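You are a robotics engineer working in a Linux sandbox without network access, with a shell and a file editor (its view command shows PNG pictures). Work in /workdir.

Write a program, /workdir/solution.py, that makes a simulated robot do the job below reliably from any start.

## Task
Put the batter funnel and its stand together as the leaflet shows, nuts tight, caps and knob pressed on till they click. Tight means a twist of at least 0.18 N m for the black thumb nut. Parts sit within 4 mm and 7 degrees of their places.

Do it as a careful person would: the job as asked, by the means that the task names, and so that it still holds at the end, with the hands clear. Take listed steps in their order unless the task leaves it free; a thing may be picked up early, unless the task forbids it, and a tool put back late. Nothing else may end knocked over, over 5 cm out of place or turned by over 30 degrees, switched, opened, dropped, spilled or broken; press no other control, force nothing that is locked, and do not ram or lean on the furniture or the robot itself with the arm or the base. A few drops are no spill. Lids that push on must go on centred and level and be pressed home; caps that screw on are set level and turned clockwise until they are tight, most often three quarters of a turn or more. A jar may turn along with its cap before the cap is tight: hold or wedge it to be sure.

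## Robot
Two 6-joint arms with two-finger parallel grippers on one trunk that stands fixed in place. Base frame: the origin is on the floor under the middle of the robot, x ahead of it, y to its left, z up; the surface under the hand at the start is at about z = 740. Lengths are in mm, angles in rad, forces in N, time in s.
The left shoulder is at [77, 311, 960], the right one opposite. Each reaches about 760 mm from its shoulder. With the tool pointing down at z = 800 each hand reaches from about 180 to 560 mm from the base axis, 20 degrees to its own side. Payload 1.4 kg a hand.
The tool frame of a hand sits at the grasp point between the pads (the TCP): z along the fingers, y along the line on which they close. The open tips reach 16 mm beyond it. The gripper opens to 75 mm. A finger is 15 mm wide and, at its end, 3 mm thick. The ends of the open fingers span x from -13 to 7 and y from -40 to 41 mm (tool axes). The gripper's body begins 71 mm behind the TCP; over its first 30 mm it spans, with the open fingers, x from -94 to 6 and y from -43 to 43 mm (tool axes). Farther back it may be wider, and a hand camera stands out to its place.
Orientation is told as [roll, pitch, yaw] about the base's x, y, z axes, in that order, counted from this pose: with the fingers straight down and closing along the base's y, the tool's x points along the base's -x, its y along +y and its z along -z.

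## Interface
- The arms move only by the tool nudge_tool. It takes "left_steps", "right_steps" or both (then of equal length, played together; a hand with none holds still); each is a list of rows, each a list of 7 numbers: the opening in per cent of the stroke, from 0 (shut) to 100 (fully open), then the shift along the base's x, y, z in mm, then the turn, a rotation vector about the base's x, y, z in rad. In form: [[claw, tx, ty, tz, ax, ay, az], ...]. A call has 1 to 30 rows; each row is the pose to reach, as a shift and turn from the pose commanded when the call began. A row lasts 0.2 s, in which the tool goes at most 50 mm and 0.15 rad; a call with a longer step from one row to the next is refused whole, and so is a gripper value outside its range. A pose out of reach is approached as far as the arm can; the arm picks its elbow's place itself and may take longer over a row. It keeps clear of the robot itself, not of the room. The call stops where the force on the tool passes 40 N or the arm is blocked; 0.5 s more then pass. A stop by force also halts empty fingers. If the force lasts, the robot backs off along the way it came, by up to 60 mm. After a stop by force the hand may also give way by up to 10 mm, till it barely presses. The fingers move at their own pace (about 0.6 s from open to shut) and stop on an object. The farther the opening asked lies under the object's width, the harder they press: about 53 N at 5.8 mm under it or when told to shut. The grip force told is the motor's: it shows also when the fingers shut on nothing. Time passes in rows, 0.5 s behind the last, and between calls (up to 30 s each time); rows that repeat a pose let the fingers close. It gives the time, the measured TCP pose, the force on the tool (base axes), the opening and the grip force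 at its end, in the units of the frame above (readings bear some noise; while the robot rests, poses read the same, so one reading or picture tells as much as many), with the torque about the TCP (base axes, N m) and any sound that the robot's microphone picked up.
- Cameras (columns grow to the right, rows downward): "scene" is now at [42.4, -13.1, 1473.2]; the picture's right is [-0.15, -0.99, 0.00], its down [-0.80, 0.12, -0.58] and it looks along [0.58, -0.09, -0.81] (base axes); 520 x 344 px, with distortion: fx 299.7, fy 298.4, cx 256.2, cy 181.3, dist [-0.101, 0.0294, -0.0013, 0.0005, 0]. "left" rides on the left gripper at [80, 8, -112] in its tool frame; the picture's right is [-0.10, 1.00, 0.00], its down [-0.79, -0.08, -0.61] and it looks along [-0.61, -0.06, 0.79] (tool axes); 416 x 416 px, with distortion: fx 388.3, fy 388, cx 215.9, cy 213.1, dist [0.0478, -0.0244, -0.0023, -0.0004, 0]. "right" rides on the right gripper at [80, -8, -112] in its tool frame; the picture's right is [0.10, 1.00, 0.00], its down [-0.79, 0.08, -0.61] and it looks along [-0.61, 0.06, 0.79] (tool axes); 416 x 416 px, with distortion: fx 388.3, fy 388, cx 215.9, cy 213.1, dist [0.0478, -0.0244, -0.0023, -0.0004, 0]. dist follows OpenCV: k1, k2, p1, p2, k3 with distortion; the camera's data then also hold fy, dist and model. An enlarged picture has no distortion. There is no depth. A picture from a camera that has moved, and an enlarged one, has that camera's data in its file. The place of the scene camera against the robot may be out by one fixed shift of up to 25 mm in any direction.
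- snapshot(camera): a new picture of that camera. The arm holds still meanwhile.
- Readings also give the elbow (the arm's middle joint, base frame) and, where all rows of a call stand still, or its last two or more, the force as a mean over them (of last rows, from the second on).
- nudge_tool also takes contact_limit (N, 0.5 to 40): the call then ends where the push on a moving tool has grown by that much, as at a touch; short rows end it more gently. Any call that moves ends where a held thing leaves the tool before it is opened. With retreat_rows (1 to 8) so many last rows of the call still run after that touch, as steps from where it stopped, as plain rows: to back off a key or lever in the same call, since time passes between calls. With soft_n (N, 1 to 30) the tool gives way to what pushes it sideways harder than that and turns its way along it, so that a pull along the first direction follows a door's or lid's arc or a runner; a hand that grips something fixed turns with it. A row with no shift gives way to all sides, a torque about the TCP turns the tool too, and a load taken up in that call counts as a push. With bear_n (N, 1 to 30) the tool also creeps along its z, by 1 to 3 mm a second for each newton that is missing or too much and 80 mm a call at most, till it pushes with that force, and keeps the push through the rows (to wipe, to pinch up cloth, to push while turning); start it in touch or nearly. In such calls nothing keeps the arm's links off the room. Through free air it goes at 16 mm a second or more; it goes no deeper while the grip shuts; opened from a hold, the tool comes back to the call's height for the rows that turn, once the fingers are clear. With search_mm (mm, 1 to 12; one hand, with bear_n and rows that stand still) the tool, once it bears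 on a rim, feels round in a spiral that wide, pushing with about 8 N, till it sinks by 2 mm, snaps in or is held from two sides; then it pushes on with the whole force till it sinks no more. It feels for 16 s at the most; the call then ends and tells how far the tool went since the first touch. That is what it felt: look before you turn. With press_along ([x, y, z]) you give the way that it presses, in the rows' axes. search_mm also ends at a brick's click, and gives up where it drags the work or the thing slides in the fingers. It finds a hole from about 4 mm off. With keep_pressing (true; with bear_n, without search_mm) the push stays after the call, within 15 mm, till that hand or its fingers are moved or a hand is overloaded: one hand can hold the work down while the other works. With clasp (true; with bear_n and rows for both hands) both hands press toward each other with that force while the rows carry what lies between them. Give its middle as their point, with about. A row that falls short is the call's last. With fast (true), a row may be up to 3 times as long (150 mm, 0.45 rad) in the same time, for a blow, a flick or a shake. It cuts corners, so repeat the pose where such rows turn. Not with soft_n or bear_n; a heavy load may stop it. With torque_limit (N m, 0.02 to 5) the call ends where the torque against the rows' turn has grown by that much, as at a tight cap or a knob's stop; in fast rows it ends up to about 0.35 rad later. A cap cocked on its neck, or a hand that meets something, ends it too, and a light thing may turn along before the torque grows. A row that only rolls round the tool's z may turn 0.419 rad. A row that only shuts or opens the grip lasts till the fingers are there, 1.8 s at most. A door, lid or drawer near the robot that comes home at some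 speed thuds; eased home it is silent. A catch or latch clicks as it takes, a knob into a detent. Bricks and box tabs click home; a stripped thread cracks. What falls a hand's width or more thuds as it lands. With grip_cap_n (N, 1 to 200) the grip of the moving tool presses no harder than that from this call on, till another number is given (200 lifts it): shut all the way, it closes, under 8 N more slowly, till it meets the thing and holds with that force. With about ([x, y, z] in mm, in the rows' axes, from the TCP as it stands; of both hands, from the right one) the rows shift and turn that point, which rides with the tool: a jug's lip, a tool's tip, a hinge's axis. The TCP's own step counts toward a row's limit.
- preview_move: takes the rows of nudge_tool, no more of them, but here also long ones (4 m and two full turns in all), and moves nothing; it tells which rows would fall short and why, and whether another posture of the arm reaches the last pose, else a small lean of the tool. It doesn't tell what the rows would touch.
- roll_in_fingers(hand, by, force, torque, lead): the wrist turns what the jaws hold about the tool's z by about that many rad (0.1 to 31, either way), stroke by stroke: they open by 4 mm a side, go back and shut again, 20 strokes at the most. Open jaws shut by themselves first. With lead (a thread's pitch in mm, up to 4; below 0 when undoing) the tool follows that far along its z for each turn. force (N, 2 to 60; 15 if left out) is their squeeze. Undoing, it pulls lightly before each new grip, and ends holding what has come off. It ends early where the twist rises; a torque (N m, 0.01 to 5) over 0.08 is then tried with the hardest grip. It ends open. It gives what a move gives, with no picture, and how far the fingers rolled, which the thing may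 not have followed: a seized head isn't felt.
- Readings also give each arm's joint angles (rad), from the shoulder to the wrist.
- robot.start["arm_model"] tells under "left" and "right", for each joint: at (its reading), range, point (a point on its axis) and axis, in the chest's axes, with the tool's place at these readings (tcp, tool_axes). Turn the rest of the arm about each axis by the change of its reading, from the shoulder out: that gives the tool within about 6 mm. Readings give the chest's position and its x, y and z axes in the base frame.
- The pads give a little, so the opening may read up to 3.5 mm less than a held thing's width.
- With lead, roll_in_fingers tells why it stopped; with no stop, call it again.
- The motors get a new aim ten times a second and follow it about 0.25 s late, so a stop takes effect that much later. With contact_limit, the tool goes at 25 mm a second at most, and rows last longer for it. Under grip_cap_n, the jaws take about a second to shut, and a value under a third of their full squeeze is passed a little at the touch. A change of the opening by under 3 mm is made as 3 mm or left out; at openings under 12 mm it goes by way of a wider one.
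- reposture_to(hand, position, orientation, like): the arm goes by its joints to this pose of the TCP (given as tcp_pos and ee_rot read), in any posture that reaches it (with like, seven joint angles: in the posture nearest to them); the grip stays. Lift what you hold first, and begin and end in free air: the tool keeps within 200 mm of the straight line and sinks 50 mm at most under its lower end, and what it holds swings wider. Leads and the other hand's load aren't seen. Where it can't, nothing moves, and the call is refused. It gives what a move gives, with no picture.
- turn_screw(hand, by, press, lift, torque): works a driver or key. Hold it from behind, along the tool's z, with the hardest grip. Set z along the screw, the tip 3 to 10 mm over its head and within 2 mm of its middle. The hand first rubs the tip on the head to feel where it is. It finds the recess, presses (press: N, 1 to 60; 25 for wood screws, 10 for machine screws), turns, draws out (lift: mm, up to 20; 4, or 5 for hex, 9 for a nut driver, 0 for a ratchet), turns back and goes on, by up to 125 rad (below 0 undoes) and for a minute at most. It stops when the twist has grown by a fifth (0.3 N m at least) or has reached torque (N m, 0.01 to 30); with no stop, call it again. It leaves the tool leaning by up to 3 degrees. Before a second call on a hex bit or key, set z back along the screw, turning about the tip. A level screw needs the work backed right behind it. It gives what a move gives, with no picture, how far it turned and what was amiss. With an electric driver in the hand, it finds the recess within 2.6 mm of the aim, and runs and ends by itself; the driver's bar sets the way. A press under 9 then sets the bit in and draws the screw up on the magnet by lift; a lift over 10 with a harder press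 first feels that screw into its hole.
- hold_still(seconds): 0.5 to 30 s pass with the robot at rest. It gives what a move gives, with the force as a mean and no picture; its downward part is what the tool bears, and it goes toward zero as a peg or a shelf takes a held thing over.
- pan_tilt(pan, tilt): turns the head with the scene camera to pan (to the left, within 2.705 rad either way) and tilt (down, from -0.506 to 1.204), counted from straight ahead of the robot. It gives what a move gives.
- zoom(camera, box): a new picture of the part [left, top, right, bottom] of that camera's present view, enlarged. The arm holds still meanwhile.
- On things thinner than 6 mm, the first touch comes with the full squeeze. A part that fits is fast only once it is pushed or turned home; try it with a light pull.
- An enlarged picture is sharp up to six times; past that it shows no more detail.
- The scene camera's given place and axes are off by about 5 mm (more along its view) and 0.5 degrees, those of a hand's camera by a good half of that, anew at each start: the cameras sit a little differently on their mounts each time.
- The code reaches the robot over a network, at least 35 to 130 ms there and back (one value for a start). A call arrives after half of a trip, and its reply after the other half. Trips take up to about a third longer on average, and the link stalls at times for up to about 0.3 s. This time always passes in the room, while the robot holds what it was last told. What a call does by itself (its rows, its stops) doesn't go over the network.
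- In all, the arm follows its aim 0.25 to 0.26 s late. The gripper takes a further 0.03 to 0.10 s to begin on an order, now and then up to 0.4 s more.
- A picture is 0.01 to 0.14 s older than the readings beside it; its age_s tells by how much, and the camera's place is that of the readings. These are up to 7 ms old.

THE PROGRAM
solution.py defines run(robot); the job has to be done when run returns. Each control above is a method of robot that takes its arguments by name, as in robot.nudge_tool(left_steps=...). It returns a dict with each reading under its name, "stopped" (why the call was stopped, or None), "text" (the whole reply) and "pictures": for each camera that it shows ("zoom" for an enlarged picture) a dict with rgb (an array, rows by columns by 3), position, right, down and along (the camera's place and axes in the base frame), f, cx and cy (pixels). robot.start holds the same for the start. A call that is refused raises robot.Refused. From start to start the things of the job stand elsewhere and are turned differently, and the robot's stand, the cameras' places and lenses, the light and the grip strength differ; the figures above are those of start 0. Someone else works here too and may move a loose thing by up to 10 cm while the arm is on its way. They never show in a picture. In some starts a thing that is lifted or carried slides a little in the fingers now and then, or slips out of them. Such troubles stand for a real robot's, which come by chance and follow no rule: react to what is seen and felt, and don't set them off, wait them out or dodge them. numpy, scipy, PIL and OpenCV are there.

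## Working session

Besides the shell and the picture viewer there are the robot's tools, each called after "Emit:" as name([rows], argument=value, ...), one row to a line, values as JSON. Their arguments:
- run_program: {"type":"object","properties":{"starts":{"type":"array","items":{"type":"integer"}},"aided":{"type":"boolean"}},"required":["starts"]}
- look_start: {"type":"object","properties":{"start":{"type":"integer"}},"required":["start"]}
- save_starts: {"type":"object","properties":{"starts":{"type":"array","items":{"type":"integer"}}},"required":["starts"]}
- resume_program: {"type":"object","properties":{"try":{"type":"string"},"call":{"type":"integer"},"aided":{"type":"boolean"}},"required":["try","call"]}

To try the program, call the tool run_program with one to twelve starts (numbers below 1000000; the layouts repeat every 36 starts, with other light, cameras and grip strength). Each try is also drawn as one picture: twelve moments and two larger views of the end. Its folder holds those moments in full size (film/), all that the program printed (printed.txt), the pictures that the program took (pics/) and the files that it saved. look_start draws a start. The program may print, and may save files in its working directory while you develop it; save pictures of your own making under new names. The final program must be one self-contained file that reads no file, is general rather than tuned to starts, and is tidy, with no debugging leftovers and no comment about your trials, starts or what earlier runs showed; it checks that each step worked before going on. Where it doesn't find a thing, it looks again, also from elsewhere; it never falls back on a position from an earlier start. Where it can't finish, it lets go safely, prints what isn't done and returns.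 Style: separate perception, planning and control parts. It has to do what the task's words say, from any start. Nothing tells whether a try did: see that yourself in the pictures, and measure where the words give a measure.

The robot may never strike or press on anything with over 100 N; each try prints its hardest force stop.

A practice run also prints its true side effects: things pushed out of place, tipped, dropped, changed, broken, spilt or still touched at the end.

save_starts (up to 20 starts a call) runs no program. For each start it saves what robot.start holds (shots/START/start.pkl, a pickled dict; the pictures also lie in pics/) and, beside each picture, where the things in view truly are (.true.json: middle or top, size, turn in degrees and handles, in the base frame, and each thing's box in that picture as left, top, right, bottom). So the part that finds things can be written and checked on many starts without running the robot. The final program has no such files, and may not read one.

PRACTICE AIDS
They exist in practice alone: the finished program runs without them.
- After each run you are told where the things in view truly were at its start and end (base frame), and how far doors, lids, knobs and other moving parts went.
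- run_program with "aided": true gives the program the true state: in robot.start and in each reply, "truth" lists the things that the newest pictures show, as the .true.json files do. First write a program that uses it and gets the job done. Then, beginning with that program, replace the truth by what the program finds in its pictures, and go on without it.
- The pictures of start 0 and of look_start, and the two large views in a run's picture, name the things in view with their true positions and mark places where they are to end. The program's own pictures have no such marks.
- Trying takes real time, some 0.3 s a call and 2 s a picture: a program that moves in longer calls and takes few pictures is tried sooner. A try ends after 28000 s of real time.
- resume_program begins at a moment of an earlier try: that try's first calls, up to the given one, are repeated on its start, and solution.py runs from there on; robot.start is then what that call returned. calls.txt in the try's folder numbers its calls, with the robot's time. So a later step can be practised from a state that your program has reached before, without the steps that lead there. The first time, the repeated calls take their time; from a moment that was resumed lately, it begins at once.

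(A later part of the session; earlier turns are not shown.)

```bash
cd /workdir; cat src/c_kinematics.py src/d_belief.py src/e_matching.py
```

```text
# ======================================================================================
# Model of an arm: yaw, shoulder, elbow, wrist pitch, wrist lean, roll
# ======================================================================================

SHOULDER_OUT, UPPER_ARM, FOREARM, WRIST_DROP = 20.0, 264.0, (245.0, 60.0), 74.0
WRIST_TO_TCP = np.array([-44.0, 0.0, -166.3])
FINGERS_DOWN = np.diag([-1.0, 1.0, -1.0])
JOINT_LOW = np.array([-2.0, -1.535, 0.42, -1.535, -1.535, -2.059])
JOINT_HIGH = np.array([2.0, 2.059, 3.054, 1.535, 1.535, 2.059])


def chain(q):
    """The tool's pose, and a point and the axis of each joint, for one set of joint angles or a stack of them.

    They are told about the point where the yaw axis is at the shoulder's height.
    """
    yaw = turning(EZ, q[..., 0])
    upper = yaw @ turning(EY, q[..., 1])
    lower = upper @ turning(EY, q[..., 2])
    pitched = lower @ turning(EY, q[..., 3] - np.pi)
    hand = pitched @ turning(EX, q[..., 4]) @ turning(EZ, q[..., 5])
    shoulder = SHOULDER_OUT * yaw[..., 0]
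    elbow = shoulder + UPPER_ARM * upper[..., 2]
    wrist = elbow + FOREARM[0] * lower[..., 2] - FOREARM[1] * lower[..., 0]
    knuckle = wrist - WRIST_DROP * pitched[..., 2]
    points = np.stack([0 * shoulder, shoulder, elbow, wrist, knuckle, knuckle], -2)
    axes = np.stack([yaw[..., 2], yaw[..., 1], yaw[..., 1], yaw[..., 1], pitched[..., 0], hand[..., 2]], -2)
    return pose(hand @ FINGERS_DOWN, knuckle + hand @ WRIST_TO_TCP), points, axes


def solve_joints(T, clip=False):
    """The joint angles for one tool pose or a stack of them; unless clipped, not a number where out of reach."""
    hand = T[..., :3, :3] @ FINGERS_DOWN
    knuckle = T[..., :3, 3] - hand @ WRIST_TO_TCP
    yaw = np.arctan2(knuckle[..., 1], knuckle[..., 0])
    c, s = np.cos(yaw)[..., None], np.sin(yaw)[..., None]
    out, across = c * hand[..., 0, :] + s * hand[..., 1, :], c * hand[..., 1, :] - s * hand[..., 0, :]
    pitch = np.arctan2(out[..., 2], hand[..., 2, 2])
    r = np.hypot(knuckle[..., 0], knuckle[..., 1]) + WRIST_DROP * np.sin(pitch) - SHOULDER_OUT
    z = knuckle[..., 2] + WRIST_DROP * np.cos(pitch)
    forearm = np.hypot(*FOREARM)
    cosine = (r * r + z * z - UPPER_ARM ** 2 - forearm ** 2) / (2 * UPPER_ARM * forearm)
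    bend = np.arccos(np.where(np.abs(cosine) <= 1, cosine, np.sign(cosine) if clip else np.nan))
    shoulder = np.arctan2(r, z) - np.arctan2(forearm * np.sin(bend), UPPER_ARM + forearm * np.cos(bend))
    elbow = bend + np.arctan2(FOREARM[1], FOREARM[0])
    return np.stack([yaw, shoulder, elbow, pitch + np.pi - shoulder - elbow,
                     -np.arcsin(np.clip(across[..., 2], -1, 1)), np.arctan2(across[..., 0], across[..., 1])], -1)


def travel(a, b):
    """The length of the tool's way between two sets of joint angles at its fastest, 1 rad counting as 335 mm."""
    T = chain(np.linspace(a, b, 7))[0]
    turns = np.arccos(np.clip(((T[1:, :3, :3] * T[:-1, :3, :3]).sum((1, 2)) - 1) / 2, -1, 1))
    return 6 * max(np.linalg.norm(np.diff(T[:, :3, 3], axis=0), axis=1).max(), 335 * turns.max())


def joint_room(q):
    """How far the nearest joint is from its limit; below zero where the pose can't be had."""
    return np.nan_to_num(np.minimum(q - JOINT_LOW, JOINT_HIGH - q).min(-1), nan=-1.0)


def jacobian(q, at):
    """The shift of a point (told in the tool's frame) and the tool's turn for a turn of each joint."""
    T, points, axes = chain(q)
    return np.c_[np.cross(axes, apply(T, at) - points), axes].T


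def weight_torques(q):
    """What the arm's own weight asks of each joint (N m)."""
    T, points, axes = chain(q)
    masses = [(1.2, points[1:3].mean(0), 1), (1.0, points[2:4].mean(0), 2), (0.45, points[3], 2),
              (0.4, points[4], 3), (0.7, apply(T, [-40, 0, -90]), 5)]
    total = np.zeros(6)
    for mass, centre, last in masses:
        arm = centre - points[:last + 1]
        total[:last + 1] += mass * 9.81e-3 * (arm[:, 0] * axes[:last + 1, 1] - arm[:, 1] * axes[:last + 1, 0])
    return total


def tool_axes(heading, pitch):
    """The tool's axes with the fingers closing level and leaning by pitch toward the heading."""
    return turning(EZ, heading) @ turning(-EY, pitch) @ FINGERS_DOWN
# ======================================================================================
# Perception: what is believed about arms, cameras and parts (one Kalman filter)
# ======================================================================================


class Belief:
    """The estimates of all quantities that pictures can correct, with their joint covariance."""

    def __init__(self):
        self.P = np.zeros((0, 0))
        self.members = []

    def enlist(self, member, covariance):
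        start = len(self.P)
        self.P = np.pad(self.P, (0, len(covariance)))
        self.P[start:, start:] = covariance
        self.members.append(member)
        return slice(start, len(self.P))

    def save(self):
        return [m.value for m in self.members]

    def restore(self, saved, change=None):
        for member, value in zip(self.members, saved):
            member.value = value if change is None else member.changed(value, change[member.at])

    def redefine(self, at, rows, noise):
        """Make the errors at this place a linear function of all present errors, plus noise."""
        cross = rows @ self.P
        own = cross @ rows.T + noise
        self.P[at, :], self.P[:, at] = cross, cross.T
        self.P[at, at] = own


class Frame:
    """A pose relative to a parent frame (or the world), corrected by a twist in its own axes."""

    def __init__(self, belief, value, covariance, parent=None):
        self.belief, self.value, self.parent = belief, value, parent
        self.at = belief.enlist(self, covariance)

    @staticmethod
    def changed(value, twist):
        return value @ small_pose(twist)

    @property
    def T(self):
        return self.value if self.parent is None else self.parent.T @ self.value

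    def sensitivity(self):
        """The frame's twist in the world for each error of the belief."""
        M = np.zeros((6, len(self.belief.P))) if self.parent is None else self.parent.sensitivity()
        M[:, self.at] += adjoint(self.T)
        return M

    def relative_to(self, other):
        """The twist of this frame against another, in its own axes, for each error of the belief."""
        M = self.sensitivity() if other is None else self.sensitivity() - other.sensitivity()
        return adjoint(inverse(self.T)) @ M

    def doubt(self, other, point=(0, 0, 0)):
        """The covariance of a point of this frame against another frame, in the world's axes."""
        Z = self.T[:3, :3] @ np.c_[np.eye(3), -skew(point)] @ self.relative_to(other)
        return Z @ self.belief.P @ Z.T

    def hand_over(self, parent, noise):
        """From now on the frame rides with another parent."""
        T = self.T
        self.belief.redefine(self.at, self.relative_to(parent), noise)
        self.parent, self.value = parent, T if parent is None else inverse(parent.T) @ T

    def reset(self, T, covariance, parent=None):
        self.belief.redefine(self.at, np.zeros((6, len(self.belief.P))), covariance)
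        self.parent, self.value = parent, T if parent is None else inverse(parent.T) @ T

    def loosen(self, noise):
        self.belief.P[self.at, self.at] += noise


class Body(Frame):
    def __init__(self, belief, shape, value, covariance, parent=None):
        super().__init__(belief, value, covariance, parent)
        self.shape = shape


class Solid:
    """A shape that pictures don't correct: it rides with a frame or stands in the world."""

    def __init__(self, shape, frame=None, at=np.eye(4)):
        self.shape, self.frame, self.at = shape, frame, at

    @property
    def T(self):
        return self.at if self.frame is None else self.frame.T


class ArmErrors:
    """Where the tool truly is for given motor angles.

    The errors are a shift and a tilt of the arm's foot, the joints' offsets, their give under the arm's
    weight, and a small rest that is renewed as the arm travels.
    """

    SHIFT, TILT, OFFSET, SAG, REST = slice(0, 3), slice(3, 6), slice(6, 12), slice(12, 18), slice(18, 24)
    REST_SPREAD = spread(0.5, 0.0015)

    def __init__(self, belief, base, foot, q):
        self.belief, self.base, self.foot, self.q = belief, base, foot, q
        self.value = np.zeros(24)
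        sigma = np.r_[[12.0] * 3, [0.002] * 3, 0.012, 0.015, 0.02, 0.06, 0.04, 0.05,
                      0, 0.002, 0.002, 0.01, 0.01, 0, np.sqrt(np.diag(self.REST_SPREAD))]
        self.at = belief.enlist(self, np.diag(sigma ** 2))
        self._memo = (None, None, None, None)

    @staticmethod
    def changed(value, change):
        return value + change

    def root(self):
        return self.base.T @ pose(rot(self.value[self.TILT]), self.foot + self.value[self.SHIFT])

    def _bend(self, q):
        return self.value[self.OFFSET] + self.value[self.SAG] * weight_torques(q)

    def pose_at(self, q):
        return self.root() @ chain(q + self._bend(q))[0] @ small_pose(self.value[self.REST])

    def joints_for(self, T):
        """The motor angles that truly bring the tool to the pose T."""
        true = solve_joints(inverse(self.root()) @ T @ inverse(small_pose(self.value[self.REST])))
        if np.isnan(true).any():
            return true
        return true - self._bend(true - self._bend(true))

    def rough_joints_for(self, poses):
        """As joints_for, but for a stack of poses and with the sag as it is now."""
        return solve_joints(inverse(self.root()) @ poses) - self._bend(self.q)

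    def rough_chain(self, q):
        """The chain in the world for a stack of motor angles, with the sag as it is now."""
        root = self.root()
        T, points, axes = chain(q + self._bend(self.q))
        return root @ T, apply(root, points), axes @ root[:3, :3].T

    @property
    def T(self):
        key = (self.value, self.q, self.base.value)
        if any(a is not b for a, b in zip(key, self._memo)):
            self._memo = (*key, self.pose_at(self.q))
        return self._memo[3]

    def sensitivity(self):
        root = self.root()
        _, points, axes = chain(self.q + self._bend(self.q))
        joints = adjoint(root) @ np.c_[np.cross(points, axes), axes].T
        M = self.base.sensitivity()
        M[:, self.at] = np.c_[adjoint(root), joints, joints * weight_torques(self.q), adjoint(self.T)]
        return M

    def read(self, q):
        """Take new motor angles; the farther the arm has gone, the less is known of the rest."""
        self.forget(np.exp(-np.linalg.norm(q - self.q) / 0.8))
        self.q = q

    def forget(self, keep, scale=1.0):
        at = slice(self.at.start + self.REST.start, self.at.stop)
        rows = np.zeros((6, len(self.belief.P)))
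        rows[:, at] = keep * np.eye(6)
        self.belief.redefine(at, rows, (1 - keep ** 2) * scale ** 2 * self.REST_SPREAD)
        self.value = np.r_[self.value[:self.REST.start], keep * self.value[self.REST]]
# ======================================================================================
# Perception: fitting the edges of known shapes to a picture
# ======================================================================================


class Lens:
    """How a camera, in the place where it is believed to be, maps the world to pixels."""

    def __init__(self, data, camera):
        self.camera, self.T = camera, camera.T
        self.size = np.array(np.shape(data["rgb"])[1::-1])
        self.f = np.array([data["f"], data.get("fy", data["f"])])
        self.centre = np.array([data["cx"], data["cy"]])
        self.dist = np.array(data.get("dist", np.zeros(5)), float)

    def depth(self, X):
        return (np.asarray(X, float) - self.T[:3, 3]) @ self.T[:3, 2]

    def project(self, X):
        P = (np.asarray(X, float) - self.T[:3, 3]) @ self.T[:3, :3]
        x, y = np.moveaxis(P[..., :2] / np.maximum(P[..., 2:], 1.0), -1, 0)
        if self.dist.any():
            k1, k2, p1, p2, k3 = self.dist
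            r = np.minimum(x * x + y * y, 2.0)
            gain = 1 + r * (k1 + r * (k2 + r * k3))
            x, y = (x * gain + 2 * p1 * x * y + p2 * (r + 2 * x * x), y * gain + p1 * (r + 2 * y * y) + 2 * p2 * x * y)
        return np.stack([x, y], -1) * self.f + self.centre

    def inside(self, X, border=3):
        u = self.project(X)
        return (self.depth(X) > 20) & (u > border).all(-1) & (u < self.size - 1 - border).all(-1)

    def rays(self, u):
        lens = np.array([[self.f[0], 0, self.centre[0]], [0, self.f[1], self.centre[1]], [0, 0, 1]])
        flat = cv2.undistortPoints(np.asarray(u, float).reshape(-1, 1, 2), lens, self.dist)[:, 0]
        return unit(np.c_[flat, np.ones(len(flat))] @ self.T[:3, :3].T)

    def scale_at(self, point):
        """Pixels for each mm at a point."""
        return self.f[0] / max(self.depth(point), 50)

    def on_level(self, u, z):
        rays = self.rays(u)
        return self.T[:3, 3] + rays * ((z - self.T[2, 3]) / rays[:, 2])[:, None]


class Picture(Lens):
    def __init__(self, data, camera):
        super().__init__(data, camera)
        self.rgb = np.asarray(data["rgb"])
        self.tones = (np.sqrt(self.rgb / np.float32(np.percentile(self.rgb, 98) + 20)) * 200).astype(np.float32)
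        self.smooth = cv2.GaussianBlur(self.tones, (0, 0), 0.8)
        self._maps = {}

    def edge_maps(self, shrink):
        """How much each pixel of the shrunk picture looks like an edge, for eight directions of its normal."""
        if shrink not in self._maps:
            small = cv2.resize(self.smooth, None, fx=1 / shrink, fy=1 / shrink, interpolation=cv2.INTER_AREA)
            gx, gy = cv2.Sobel(small, cv2.CV_32F, 1, 0) / 8, cv2.Sobel(small, cv2.CV_32F, 0, 1) / 8
            xx, xy, yy = (gx * gx).sum(2), (gx * gy).sum(2), (gy * gy).sum(2)
            maps = []
            for a in np.arange(8, dtype=np.float32) * np.float32(np.pi / 8):
                across = np.maximum(np.cos(a) ** 2 * xx + np.sin(2 * a) * xy + np.sin(a) ** 2 * yy, 0)
                edge = np.maximum(np.sqrt(across) - 1.5 * np.sqrt(np.maximum(xx + yy - across, 0)), 0)
                maps.append(cv2.GaussianBlur(edge / (edge + 6), (0, 0), 0.9))
            self._maps[shrink] = np.array(maps)
        return self._maps[shrink]

    def nearest_edges(self, u, normals, reach):
        """The offset of the likeliest edge along each normal, and a weight that is zero where there is none."""
        offsets = np.arange(-reach - 1.5, reach + 1.6, 0.5)
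        profile = 0
        for aside in (-1.3, 0.0, 1.3):
            line = (u + aside * normals[:, ::-1] * [-1, 1])[:, None] + offsets[:, None] * normals[:, None]
            profile = profile + cv2.remap(self.smooth, line.astype(np.float32), None, cv2.INTER_CUBIC,
                                          borderMode=cv2.BORDER_REPLICATE) / 3
        slope = np.linalg.norm(profile[:, 4:] - profile[:, :-4], axis=2) / 2
        before, here, after = slope[:, :-2], slope[:, 1:-1], slope[:, 2:]
        offsets = offsets[3:-3]
        strength = np.where((here >= before) & (here > after) & (here > 1.5), here / (here + 6), 0)
        pick = np.arange(len(u)), (strength * np.exp(-0.5 * (offsets / (0.6 * reach)) ** 2)).argmax(1)
        fine = 0.25 * (before - after)[pick] / np.minimum((before - 2 * here + after)[pick], -1e-6)
        return offsets[pick[1]] + np.clip(fine, -0.5, 0.5), strength[pick]


def unhidden(X, eye, bodies):
    """Which of the world points X are hidden from the eye by none of the bodies."""
    seen = np.ones(len(X), bool)
    if len(X):
        low, high = np.minimum(X.min(0), eye), np.maximum(X.max(0), eye)
        for body in bodies:
            corners = apply(body.T, body.shape.corners)
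            if (corners.max(0) > low).all() and (corners.min(0) < high).all():
                back = inverse(body.T)
                seen[seen] = ~body.shape.blocks(apply(back, X[seen]), apply(back, eye))
    return seen


def visible_edges(picture, body, others, spacing):
    """Samples (rows of Shape.edges) of the body's edges that the picture should show."""
    T, eye = body.T, picture.T[:3, 3]
    own_eye = apply(inverse(T), eye)
    rows = body.shape.edges(own_eye, spacing * np.linalg.norm(own_eye - body.shape.middle) / picture.f[0])
    rows = rows[picture.inside(apply(T, rows[:, :3]))]
    blockers = [body] + [b for b in others if b is not body]
    return rows[unhidden(apply(T, rows[:, :3] + 0.25 * rows[:, 6:9]), eye, blockers)]


def edge_geometry(picture, T, rows):
    """Where the samples lie in the picture, their outward normals there, and their motion for a twist of the body."""
    X = apply(T, rows[:, :3])
    u = picture.project(X)
    by_shift = np.stack([(picture.project(X + 0.01 * axis) - u) / 0.01 for axis in T[:3, :3].T], -1)
    tangent = unit(np.einsum("nij,nj->ni", by_shift, rows[:, 3:6]))
    normals = tangent[:, ::-1] * [-1, 1]
    normals *= np.where(np.einsum("ni,nij,nj->n", normals, by_shift, rows[:, 6:9]) < 0, -1, 1)[:, None]
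    return u, normals, np.concatenate([by_shift, np.cross(rows[:, None, :3], by_shift)], 2)


def search_offset(picture, u, normals, motion):
    """Among the errors x ~ N(0, 1) that move the samples u by motion @ x, the one that suits the picture best."""
    _, size, axes = np.linalg.svd(motion.reshape(-1, motion.shape[2]) / np.sqrt(len(u)), full_matrices=False)
    axes, size = axes[size > 0.7], size[size > 0.7]
    if len(size) == 0:
        return np.zeros(motion.shape[2])
    keep = np.linspace(0, len(u) - 1, min(len(u), 240)).astype(int)
    u, flat = u[keep], (motion[keep] @ axes.T).reshape(-1, len(size)).T
    direction = np.rint(np.arctan2(normals[keep, 1], normals[keep, 0]) / (np.pi / 8)).astype(int) % 8
    rng = np.random.default_rng(0)
    shrink = int(np.clip(2 ** np.round(np.log2(size[0] / 5)), 1, 8))
    x = 1.3 * rng.standard_normal((int(np.clip(60 * np.prod(1 + size[:3] / (2 * shrink)), 300, 5000)), len(size)))
    x[0] = 0
    for shrink in [s for s in (8, 8, 4, 4, 2, 2, 1, 1, 1) if s <= shrink]:
        maps = picture.edge_maps(shrink)
        where = np.rint((u + (x @ flat).reshape(len(x), -1, 2) + 0.5) / shrink - 0.5).astype(int)
        score = maps[direction, np.clip(where[..., 1], 0, maps.shape[1] - 1),
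                     np.clip(where[..., 0], 0, maps.shape[2] - 1)].mean(1)
        best = x[np.argsort(-score * np.exp(-0.012 * (x * x).sum(1)))[:40]]
        jitter = np.minimum(0.7 * shrink / size, 0.5) * rng.standard_normal((600, len(size)))
        x = np.vstack([best, np.repeat(best, 15, 0) + jitter])
    return best[0] @ axes


@dataclass
class Match:
    """A fit of bodies to a picture: the share of their edges that was found, and what it would do to the belief."""

    score: float = 0.0
    count: int = 0
    surprise: float = 0.0
    belief: Belief = None
    change: np.ndarray = None
    shrinkage: np.ndarray = None
    hits: dict = field(default_factory=dict)

    def score_of(self, body):
        hits = self.hits.get(body, ())
        return np.mean(hits) if len(hits) >= 12 else 0.0

    def accept(self, least=0.45):
        good = self.score >= least and self.count >= 12
        if good:
            self.belief.restore(self.belief.save(), self.change)
            self.belief.P -= (self.shrinkage + self.shrinkage.T) / 2
        return good


def shape_doubt(picture, body, rows):
    """The covariance of the twist that small errors of a shape can feign: mostly a shift along the line of sight."""
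    sight = rows[:, :3].mean(0) - apply(inverse(body.T), picture.T[:3, 3])
    extent = rows[:, :3].std(0).max() + 1
    along = np.r_[sight * 0.12 / extent, 0, 0, 0]
    A = adjoint(pose(p=rows[:, :3].mean(0)))
    return A @ spread(0.07, 0.0003 + 0.06 / extent) @ A.T + np.outer(along, along)


def edge_information(G, offsets, weights, outline, scale, doubt):
    """The normal equations of one body's edges, allowing for outlines that seem a little too wide or narrow."""
    J = np.c_[G, outline]
    H, b = J.T @ (J * weights[:, None]), J.T @ (weights * offsets)
    own = H[6, 6] + 1 / (0.3 ** 2 + (0.06 * scale) ** 2)
    H, b = H[:6, :6] - np.outer(H[:6, 6], H[6, :6]) / own, b[:6] - H[:6, 6] * b[6] / own
    damping = np.linalg.inv(np.eye(6) + H @ doubt)
    return damping @ H, damping @ b


def match(picture, bodies, others=()):
    """Fit the bodies' edges to the picture, within what the belief allows. The belief stays as it is."""
    belief, camera = picture.camera.belief, picture.camera
    picture.T, saved = camera.T, belief.save()
    blockers = list(bodies) + [b for b in others if b not in bodies]
    seen = [(b, visible_edges(picture, b, blockers, 6)) for b in bodies]
    seen = [(b, rows) for b, rows in seen if len(rows) >= 4]
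    if not seen:
        return Match()
    bodies = [b for b, _ in seen]
    Z = np.vstack([b.relative_to(camera) for b in bodies])
    units = np.tile([1, 1, 1, 100, 100, 100], len(bodies))
    variance, axes = np.linalg.eigh(Z @ belief.P @ Z.T * np.outer(units, units))
    axes, sigma = axes[:, variance > 1e-6], np.sqrt(variance[variance > 1e-6])
    twists = (axes * sigma / units[:, None]).reshape(len(bodies), 6, -1)
    gain = belief.P @ Z.T @ (units[:, None] * axes / sigma)

    parts = [edge_geometry(picture, b.T, rows) for b, rows in seen]
    x = search_offset(picture, np.vstack([p[0] for p in parts]), np.vstack([p[1] for p in parts]),
                      np.vstack([p[2] @ B for p, B in zip(parts, twists)]))
    for turn, reach in enumerate((5, 4, 3, 2.5, 2.5)):
        belief.restore(saved, gain @ x)
        picture.T = camera.T
        if turn in (0, 2):
            samples = [visible_edges(picture, b, blockers, 4) for b in bodies]
        found = []
        for body, rows, B in zip(bodies, samples, twists):
            if len(rows):
                u, normals, motion = edge_geometry(picture, body.T, rows)
                scale = picture.scale_at(apply(body.T, body.shape.middle))
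                found.append((np.einsum("ni,nij->nj", normals, motion), *picture.nearest_edges(u, normals, reach),
                              rows[:, 9], scale, shape_doubt(picture, body, rows), B, body))
        start = x
        for _ in range(3):
            H, b = np.eye(len(x)), np.zeros(len(x))
            for G, offsets, strength, outline, scale, doubt, B, _ in found:
                weights = 2 * strength / (1 + ((offsets - G @ B @ (x - start)) / (0.25 * reach)) ** 2)
                A, pull = edge_information(G, offsets, weights, outline, scale, doubt)
                H += B.T @ A @ B
                b += B.T @ (pull + A @ B @ start)
            x = np.linalg.solve(H, b)
    belief.restore(saved)
    picture.T = camera.T
    if not found:
        return Match()
    hits = {body: (np.abs(offsets - G @ B @ (x - start)) < 0.9 + 0.1 * scale) * np.minimum(strength / 0.33, 1)
            for G, offsets, strength, _, scale, _, B, body in found}
    every = np.concatenate(list(hits.values()))
    return Match(every.mean(), len(every), float(np.sqrt(x @ x)), belief, gain @ x,
                 gain @ (np.eye(len(x)) - np.linalg.inv(H)) @ gain.T, hits)
```

```bash
cd /workdir; cat src/f_finding.py src/g_scene.py
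```

```text
# ======================================================================================
# Perception: finding things by their colour and outline
# ======================================================================================

FIXED = np.zeros((6, 6))
LEANS = (0.35, 0.7, 1.1, 1.95, 2.35, 2.75)


def chroma(rgb):
    """Each pixel's logarithmic red and blue against its green."""
    logs = np.log(np.asarray(rgb, np.float32) + 6)
    return logs[..., [0, 2]] - logs[..., 1:2]


def colour_cast(rgb):
    """The chroma of grey in a wide view, most of which is the grey room."""
    tints = chroma(cv2.blur(np.asarray(rgb), (5, 5))).reshape(-1, 2)
    cast = np.zeros(2)
    for within in (0.3, 0.15, 0.1):
        cast = np.median(tints[np.abs(tints - cast).max(1) <= max(within, np.abs(tints - cast).max(1).min())], axis=0)
    return cast


def colour_map(picture, cast, colour):
    """How much each pixel looks like a part of this colour, from -1 to 1."""
    rgb = cv2.GaussianBlur(picture.rgb, (0, 0), 0.8)
    red, blue = np.moveaxis(chroma(rgb) - cast, -1, 0)
    shade = np.log(rgb.max(2) + 6.0)
    shade = np.percentile(shade, 80) - shade
    likeness = {"red": (red - 0.48) / 0.15,
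                "blue": (blue - red - 0.45) / 0.2,
                "yellow": (-blue - 0.78) / 0.15,
                "black": np.minimum((shade - 0.5 + 0.5 * np.minimum(blue, 0)) / 0.2, (0.35 - np.maximum(red, blue)) / 0.1),
                "steel": (0.25 - np.hypot(red, blue)) / 0.1}[colour]
    return np.clip(likeness, -1, 1).astype(np.float32)


def find_board(picture):
    """The pose of the board's middle that best explains the wood colour in a picture, or None."""
    cell = 5.0
    x, y = np.meshgrid(np.arange(50, 950, cell), np.arange(-900, 900, cell), indexing="ij")
    u = picture.project(np.stack([x, y, np.full_like(x, BOARD_Z)], -1)).astype(np.float32)
    tint = chroma(cv2.GaussianBlur(picture.rgb, (0, 0), 1.0)) @ np.float32([1, -1])
    wood = cv2.remap(np.float32(tint - np.median(tint) > 0.35), u, None, cv2.INTER_LINEAR)
    cells = np.stack(np.meshgrid(np.arange(-260, 261, cell), np.arange(-500, 501, cell), indexing="ij"), -1)
    best = (0.45, None)
    for yaw in np.radians(np.arange(-12, 13, 2)):
        local = cells @ turning(EZ, yaw)[:2, :2]
        plate = (local > PLATE.low[:2]).all(-1) & (local < PLATE.high[:2]).all(-1)
        template = np.float32((np.abs(local) < BOARD_HALF).all(-1) & ~plate)
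        _, score, _, (column, row) = cv2.minMaxLoc(cv2.matchTemplate(wood, template, cv2.TM_CCOEFF_NORMED))
        if score > best[0]:
            best = (score, pose(turning(EZ, yaw), [x[row, column] + 260, y[row, column] + 500, 0]))
    return best[1]


def values_at(maps, layer, u):
    where = np.rint(u).astype(int)
    return maps[layer, np.clip(where[..., 1], 0, maps.shape[1] - 1), np.clip(where[..., 0], 0, maps.shape[2] - 1)]


@dataclass
class Guess:
    """A pose that a part may have, how far off it may be, and how much less likely it is than a plain rest."""

    T: np.ndarray
    shift: tuple
    turn: tuple
    handicap: float = 0.0
    edges: float = 0.0
    colour: float = 0.0
    merit: float = -np.inf


class Search:
    """A picture in which a part is looked for. What known things cover says nothing for or against it."""

    def __init__(self, scene, eye, picture, part):
        self.scene, self.picture, self.part, self.kind = scene, picture, part, part.kind
        self.eye = picture.T[:3, 3]
        grid = np.stack(np.meshgrid(*[np.arange(1.5, n, 4) for n in picture.size]), -1)
        X = picture.on_level(grid.reshape(-1, 2), BOARD_Z)
        free = (picture.depth(X) > 0) & (X[:, :2] > TABLE.low[:2] - 12).all(1) & (X[:, :2] < TABLE.high[:2]).all(1)
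        free[free] = unhidden(X[free], self.eye, scene.coverings(part))
        free = cv2.erode(np.float32(free).reshape(grid.shape[:2]), np.ones((3, 3)))
        self.free = cv2.resize(free, None, fx=4, fy=4)[:picture.size[1], :picture.size[0]]
        self.colours = colour_map(picture, eye.cast, self.kind.colour) * self.free

    def spots(self):
        """Points, the likeliest first, where the picture shows something of the part's colour and size."""
        picture, kind = self.picture, self.kind
        evidence, least = np.maximum(self.colours, 0), 0.05 if kind.large else 0.2
        if kind.colour == "steel":
            evidence, least = evidence * picture.edge_maps(1).max(0), 0.012 if kind.large else 0.1
        middle = picture.on_level(picture.size / 2, BOARD_Z)[0]
        sigma = min(kind.size / 3.5 * picture.scale_at(middle), 70)
        density = cv2.GaussianBlur(evidence, (0, 0), sigma)
        peaks = np.argwhere((density == cv2.dilate(density, np.ones((int(2 * sigma) | 1,) * 2))) & (density > least))
        peaks = peaks[np.argsort(-density[tuple(peaks.T)])[:8]]
        height = max(kind.half_height(turning(EY, rest.tilt)) for rest in kind.rests)
        return list(picture.on_level(peaks[:, ::-1], BOARD_Z + height)) if len(peaks) else []

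    def on_sight_line(self, point, z):
        return self.eye + (point - self.eye) * (z - self.eye[2]) / (point[2] - self.eye[2])

    def outline(self, T):
        """The edge samples of the part in a pose, their normals, and which of them bound its silhouette."""
        picture, shape = self.picture, self.kind.shape
        scale = picture.scale_at(apply(T, shape.middle))
        rows = visible_edges(picture, Solid(shape, at=T), [], max(self.kind.size * scale / 22, 3))
        u, normals, _ = edge_geometry(picture, T, rows)
        eye, beside = apply(inverse(T), self.eye), rows[:, :3] + 1.5 * rows[:, 6:9]
        return u, normals, (rows[:, 9] > 0) & ~shape.blocks(2 * beside - eye, eye), scale

    def colour_step(self, u, normals, scale):
        """How well the part's colour lies inside these samples of a silhouette and not outside, from -1 to 1."""
        if self.kind.colour == "steel" or len(normals) == 0:
            return np.zeros(u.shape[:-2])
        inside, outside = (values_at(self.colours[None], 0, u + side * (1.3 * scale + 1) * normals) for side in (-1, 1))
        return (inside - outside).mean(-1) / 2

    def slide(self, R, point, reach):
        """The best match of the part's edges, with these axes, near a point's sight line: its worth and middle."""
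        point = self.on_sight_line(point, self.scene.floor_at(point) + self.kind.half_height(R))
        u, normals, bounds, scale = self.outline(self.kind.centred(R, point))
        if len(u) < 12:
            return -np.inf, point
        shrink = int(np.clip(2 ** np.round(np.log2(scale * np.clip(self.kind.size / 25, 0.9, 3.5))), 1, 8))
        steps = np.arange(-int(reach * scale / shrink), int(reach * scale / shrink) + 1) * shrink
        shifts = np.stack(np.meshgrid(steps, steps), -1).reshape(-1, 1, 2)
        direction = np.rint(np.arctan2(normals[:, 1], normals[:, 0]) / (np.pi / 8)).astype(int) % 8
        edges = values_at(self.picture.edge_maps(shrink), direction, (u + shifts + 0.5) / shrink - 0.5)
        worth = edges.mean(1) + 0.4 * self.colour_step(u[bounds] + shifts, normals[bounds], scale)
        best = worth.argmax()
        return worth[best], self.picture.on_level(self.picture.project(point) + shifts[best, 0], point[2])[0]

    def level_guesses(self, R, point):
        kind, guesses = self.kind, []
        for floor in (PLATE_Z, BOARD_Z, TABLE_Z):
            middle = self.on_sight_line(point, floor + kind.half_height(R))
            if floor in self.scene.floor_at(middle + 2.5 * np.array([EX, -EX, EY, -EY])):
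                doubts = ((5, 5, 4), (0.05, 0.05, 0.08)) if kind.large else ((1.5, 1.5, 0.6), (0.015, 0.015, 0.2))
                guesses.append(Guess(kind.centred(R, middle), *doubts))
        return guesses

    def leaning_guesses(self, R, point):
        """The pose with these axes that has one side on a step and the other on the floor below, if there is one."""
        skin = (self.kind.shape.skin - self.kind.shape.middle) @ R.T
        middles = np.array([self.on_sight_line(point, z + self.kind.half_height(R)) for z in (TABLE_Z, BOARD_Z)])
        floors = self.scene.floor_at(middles[:, None] + skin)
        gaps = np.where(floors > floors.min(1, keepdims=True), middles[:, None, 2] + skin[:, 2] - floors, np.inf).min(1)
        fits = (np.abs(gaps) < 4.5) & (floors.min(1) == (TABLE_Z, BOARD_Z))
        return [Guess(self.kind.centred(R, middle), (1.5, 1.5, 1.5), (0.14, 0.14, 0.2), 0.07) for middle in middles[fits]]

    def guesses(self, point, reach):
        """The likeliest poses of a part that shows near this point."""
        kind, step = self.kind, np.clip(16 / self.kind.size, 0.1, 0.4)
        around = point + (kind.size / 2 + 18) * np.array([EX, -EX, EY, -EY])
        families = [([rest.tilt], self.level_guesses, 2) for rest in kind.rests]
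        if not kind.large and np.ptp(self.scene.floor_at(around)) > 0:
            families.append((LEANS, self.leaning_guesses, 4))
        guesses = []
        for tilts, settle, count in families:
            slid = [(*self.slide(R, point, reach), R) for tilt in tilts for R in kind.orientations(tilt, step)]
            slid = sorted((s for s in slid if s[0] > 0.1), key=lambda s: -s[0])
            settled = (settle(R, middle) for _, middle, R in slid[:25])
            guesses += sum(itertools.islice(filter(None, settled), count + (tilts[0] > 0)), [])
        return guesses

    def fit(self, guess):
        self.part.lay(guess.T, guess.shift, guess.turn)
        return match(self.picture, [self.part], self.scene.blockers())

    def rate(self, guess):
        """Fit the part's edges from a guess on, and tell how well that explains the picture."""
        fit, belief = self.fit(guess), self.part.belief
        if fit.count >= 20:
            saved = belief.save()
            belief.restore(saved, fit.change)
            T = self.picture.T @ inverse(self.picture.camera.T) @ self.part.T
            belief.restore(saved)
            u, normals, bounds, scale = self.outline(T)
            if len(u) and values_at(self.free[None], 0, u).mean() > 0.3 and self.scene.has_room(self.part, T):
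                guess.edges, guess.colour = fit.score, float(self.colour_step(u[bounds], normals[bounds], scale))
                length = fit.count * 4 / scale / (4 * self.kind.size)
                guess.merit = fit.score + 0.25 * length * (fit.score - 0.45) + 0.5 * guess.colour - guess.handicap
        return guess

    def identify(self, guesses):
        """Take the best of the guesses for the part's pose, if it is good enough."""
        best = max(map(self.rate, guesses), key=lambda guess: guess.merit, default=None)
        found = best is not None and best.edges > 0.45 and (self.kind.colour == "steel" or best.colour > 0.3)
        trace('identify', self, guesses, best, found)  #DEV
        self.part.state = "loose" if found and self.fit(best).accept() else "missing"
        return self.part.state == "loose"
# ======================================================================================
# Perception: the board and the parts on it
# ======================================================================================


def zoom_box(view, points, margin, least=70):
    """The part of a camera's view, of the view's own proportions, that shows these points with a margin (mm)."""
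    points = np.atleast_2d(points)
    u = view.project(points)
    span = np.ptp(u, axis=0) + 2 * margin * view.scale_at(points.mean(0))
    size = view.size * np.clip((span / view.size).max(), least / view.size[0], 1)
    corner = np.clip((u.min(0) + u.max(0) - size) / 2, 0, view.size - size)
    return None if size[0] > 0.85 * view.size[0] else np.r_[corner, corner + size]


class Part(Body):
    """One part of the job: missing, loose, held or fitted."""

    def __init__(self, belief, kind):
        super().__init__(belief, kind.shape, np.eye(4), FIXED)
        self.kind, self.state = kind, "missing"

    @property
    def middle(self):
        return apply(self.T, self.shape.middle)

    @property
    def corners(self):
        return apply(self.T, self.shape.corners)

    def play(self, shift, turn, axes=np.eye(3), about=None):
        """The covariance of shifts and turns along these world axes, about a point of the part (else its middle)."""
        A = adjoint(pose(self.T[:3, :3].T @ axes, self.shape.middle if about is None else about))
        if self.kind.turns == 0:
            A[5] = 0
        return A @ spread(shift, turn) @ A.T

    def lay(self, T, shift, turn):
        """Believe that the part lies loose about here. On its side it may have rolled."""
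        self.reset(T, FIXED)
        self.loosen(self.play(shift, turn) + self.play(0.0, [0, 0, 0.3 * np.hypot(*T[:2, 2])], T[:3, :3]))
        self.state = "loose"


class Scene:
    """Everything on the table, as far as it is known."""

    def __init__(self, rig):
        belief = rig.belief
        self.rig = rig
        self.plate = Body(belief, PLATE, pose(p=PLATE_Z * EZ), FIXED)
        self.board = Body(belief, BOARD, np.eye(4), spread([1.0, 1.0, 0.5], [0.0005, 0.0005, 0.002]))
        self.holders = Body(belief, HOLDERS, np.eye(4), spread([0.7, 0.7, 0.2], 0.0005), self.board)
        self.platform = Solid(PLATFORM, rig.base)
        self.floors = [self.board, Solid(TABLE), self.platform]
        self.furniture = [self.holders, Solid(LEAFLET), Solid(TOWEL)]
        self.parts = [Part(belief, KINDS[place.kind]) for place in PLACES]
        self.hints = []

    def known(self, but=None):
        return [p for p in self.parts if p.state != "missing" and p is not but]

    def loose(self, kind):
        return [p for p in self.parts if p.state == "loose" and p.kind is kind]

    def obstacles(self, but=None):
        return [*self.floors, self.plate, *self.furniture, *(p for p in self.known(but) if p.state != "held")]

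    def blockers(self):
        return [self.board, self.plate, self.holders, self.platform, *self.known(), *self.rig.hands]

    def coverings(self, but):
        return [self.platform, *self.furniture, *self.known(but), *self.rig.hands]

    def floor_at(self, X):
        """The height of the plate, board or table under these points."""
        local = apply(inverse(self.plate.T), X)[..., :2]
        on_plate = ((local > PLATE.low[:2]) & (local < PLATE.high[:2])).all(-1)
        on_board = (np.abs(np.asarray(X)[..., :2]) < BOARD_HALF).all(-1)
        return np.where(on_plate, PLATE_Z, np.where(on_board, BOARD_Z, TABLE_Z))

    def has_room(self, part, T):
        """Whether a part in this pose would stay out of the other parts."""
        skin = apply(T, part.shape.skin)
        near = [p for p in self.known(part) if np.linalg.norm(p.middle - skin.mean(0)) < (p.kind.size + part.kind.size) * 0.7]
        return all((p.shape.distance(apply(inverse(p.T), skin)) < 0.5).mean() < 0.2 for p in near)

    def look(self, eye, bodies, points=None, margin=15.0, jolt=None):
        """Take a picture with a hand's camera or the head's, enlarged round the points, and fit the bodies to it.

        If the first body fits badly, it may have had a jolt: a twist with this covariance.
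        """
        picture = eye.picture(None if points is None else zoom_box(eye.view(), points, margin))
        fit, belief = match(picture, bodies, self.blockers()), self.rig.belief
        if jolt is not None and fit.score_of(bodies[0]) < 0.7:
            before = belief.P.copy()
            bodies[0].loosen(jolt)
            wider = match(picture, bodies, self.blockers())
            if wider.score_of(bodies[0]) > max(fit.score_of(bodies[0]) + 0.1, 0.45):
                trace('jolt', fit.score_of(bodies[0]), wider.score_of(bodies[0]))  #DEV
                fit = wider
            else:
                belief.P = before
        trace('look', picture, bodies, self.blockers(), fit)  #DEV
        return fit

    def examine(self, eye, part, point, reach, guesses=()):
        """Find out from an enlarged picture whether the part lies near a point, and how."""
        picture = eye.picture(zoom_box(eye.view(), point, 0.6 * part.kind.size + reach + 6))
        part.state = "missing"
        search = Search(self, eye, picture, part)
        return search.identify([*guesses, *(search.guesses(point, reach) if reach else [])])

    def in_holder(self, eye, part):
        """Look for a missing part in its holders."""
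        for home in part.kind.homes:
            poses = [pose(R, apply(self.holders.T, home)) for R in part.kind.orientations(0, 0.4)[:8]]
            guesses = [Guess(T, (1.5, 1.5, 0.8), (0.02, 0.02, 0.15)) for T in poses if self.has_room(part, T)]
            if guesses and self.examine(eye, part, apply(poses[0], part.shape.middle), 0, guesses):
                return True
        return False

    def scan(self, eye, boxes):
        """Look for the missing parts, the largest first, in these parts of a camera's view."""
        pictures = [eye.picture(box) for box in boxes]
        for kind in sorted(KINDS.values(), key=lambda kind: -kind.size):
            missing, tried = [p for p in self.parts if p.kind is kind and p.state == "missing"], []
            spots = [Search(self, eye, picture, missing[0]).spots() for picture in pictures] if missing else []
            for spot in itertools.chain(*itertools.zip_longest(*spots)):
                if missing and spot is not None and all(np.linalg.norm(spot - other) > kind.size / 2 for other in tried):
                    tried.append(spot)
                    if self.examine(eye, missing[0], spot, 0.3 * kind.size + 3):
                        missing.pop(0)
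                    else:
                        self.hints.append((kind, spot))

    def survey(self):
        """With the head's camera, check that the loose parts lie where they did, and look for the missing ones."""
        rig, view = self.rig, self.rig.view()
        self.hints = []
        for part in [p for p in self.parts if p.state == "loose"]:
            part.loosen(part.play([1.0, 1.0, 0.2], [0.004, 0.004, 0.03]))
            fit = self.look(rig, [part], part.corners)
            if fit.count >= 20 and not fit.accept(0.45):
                self.hints.append((part.kind, part.middle))
                part.state = "missing"
        for part in self.parts:
            if part.state == "missing":
                self.in_holder(rig, part)
        middles = [(x, y, BOARD_Z) for x in (-95, 135) for y in (-440, -150, 150, 440)]
        self.scan(rig, [zoom_box(view, middle, 135) for middle in middles])
```

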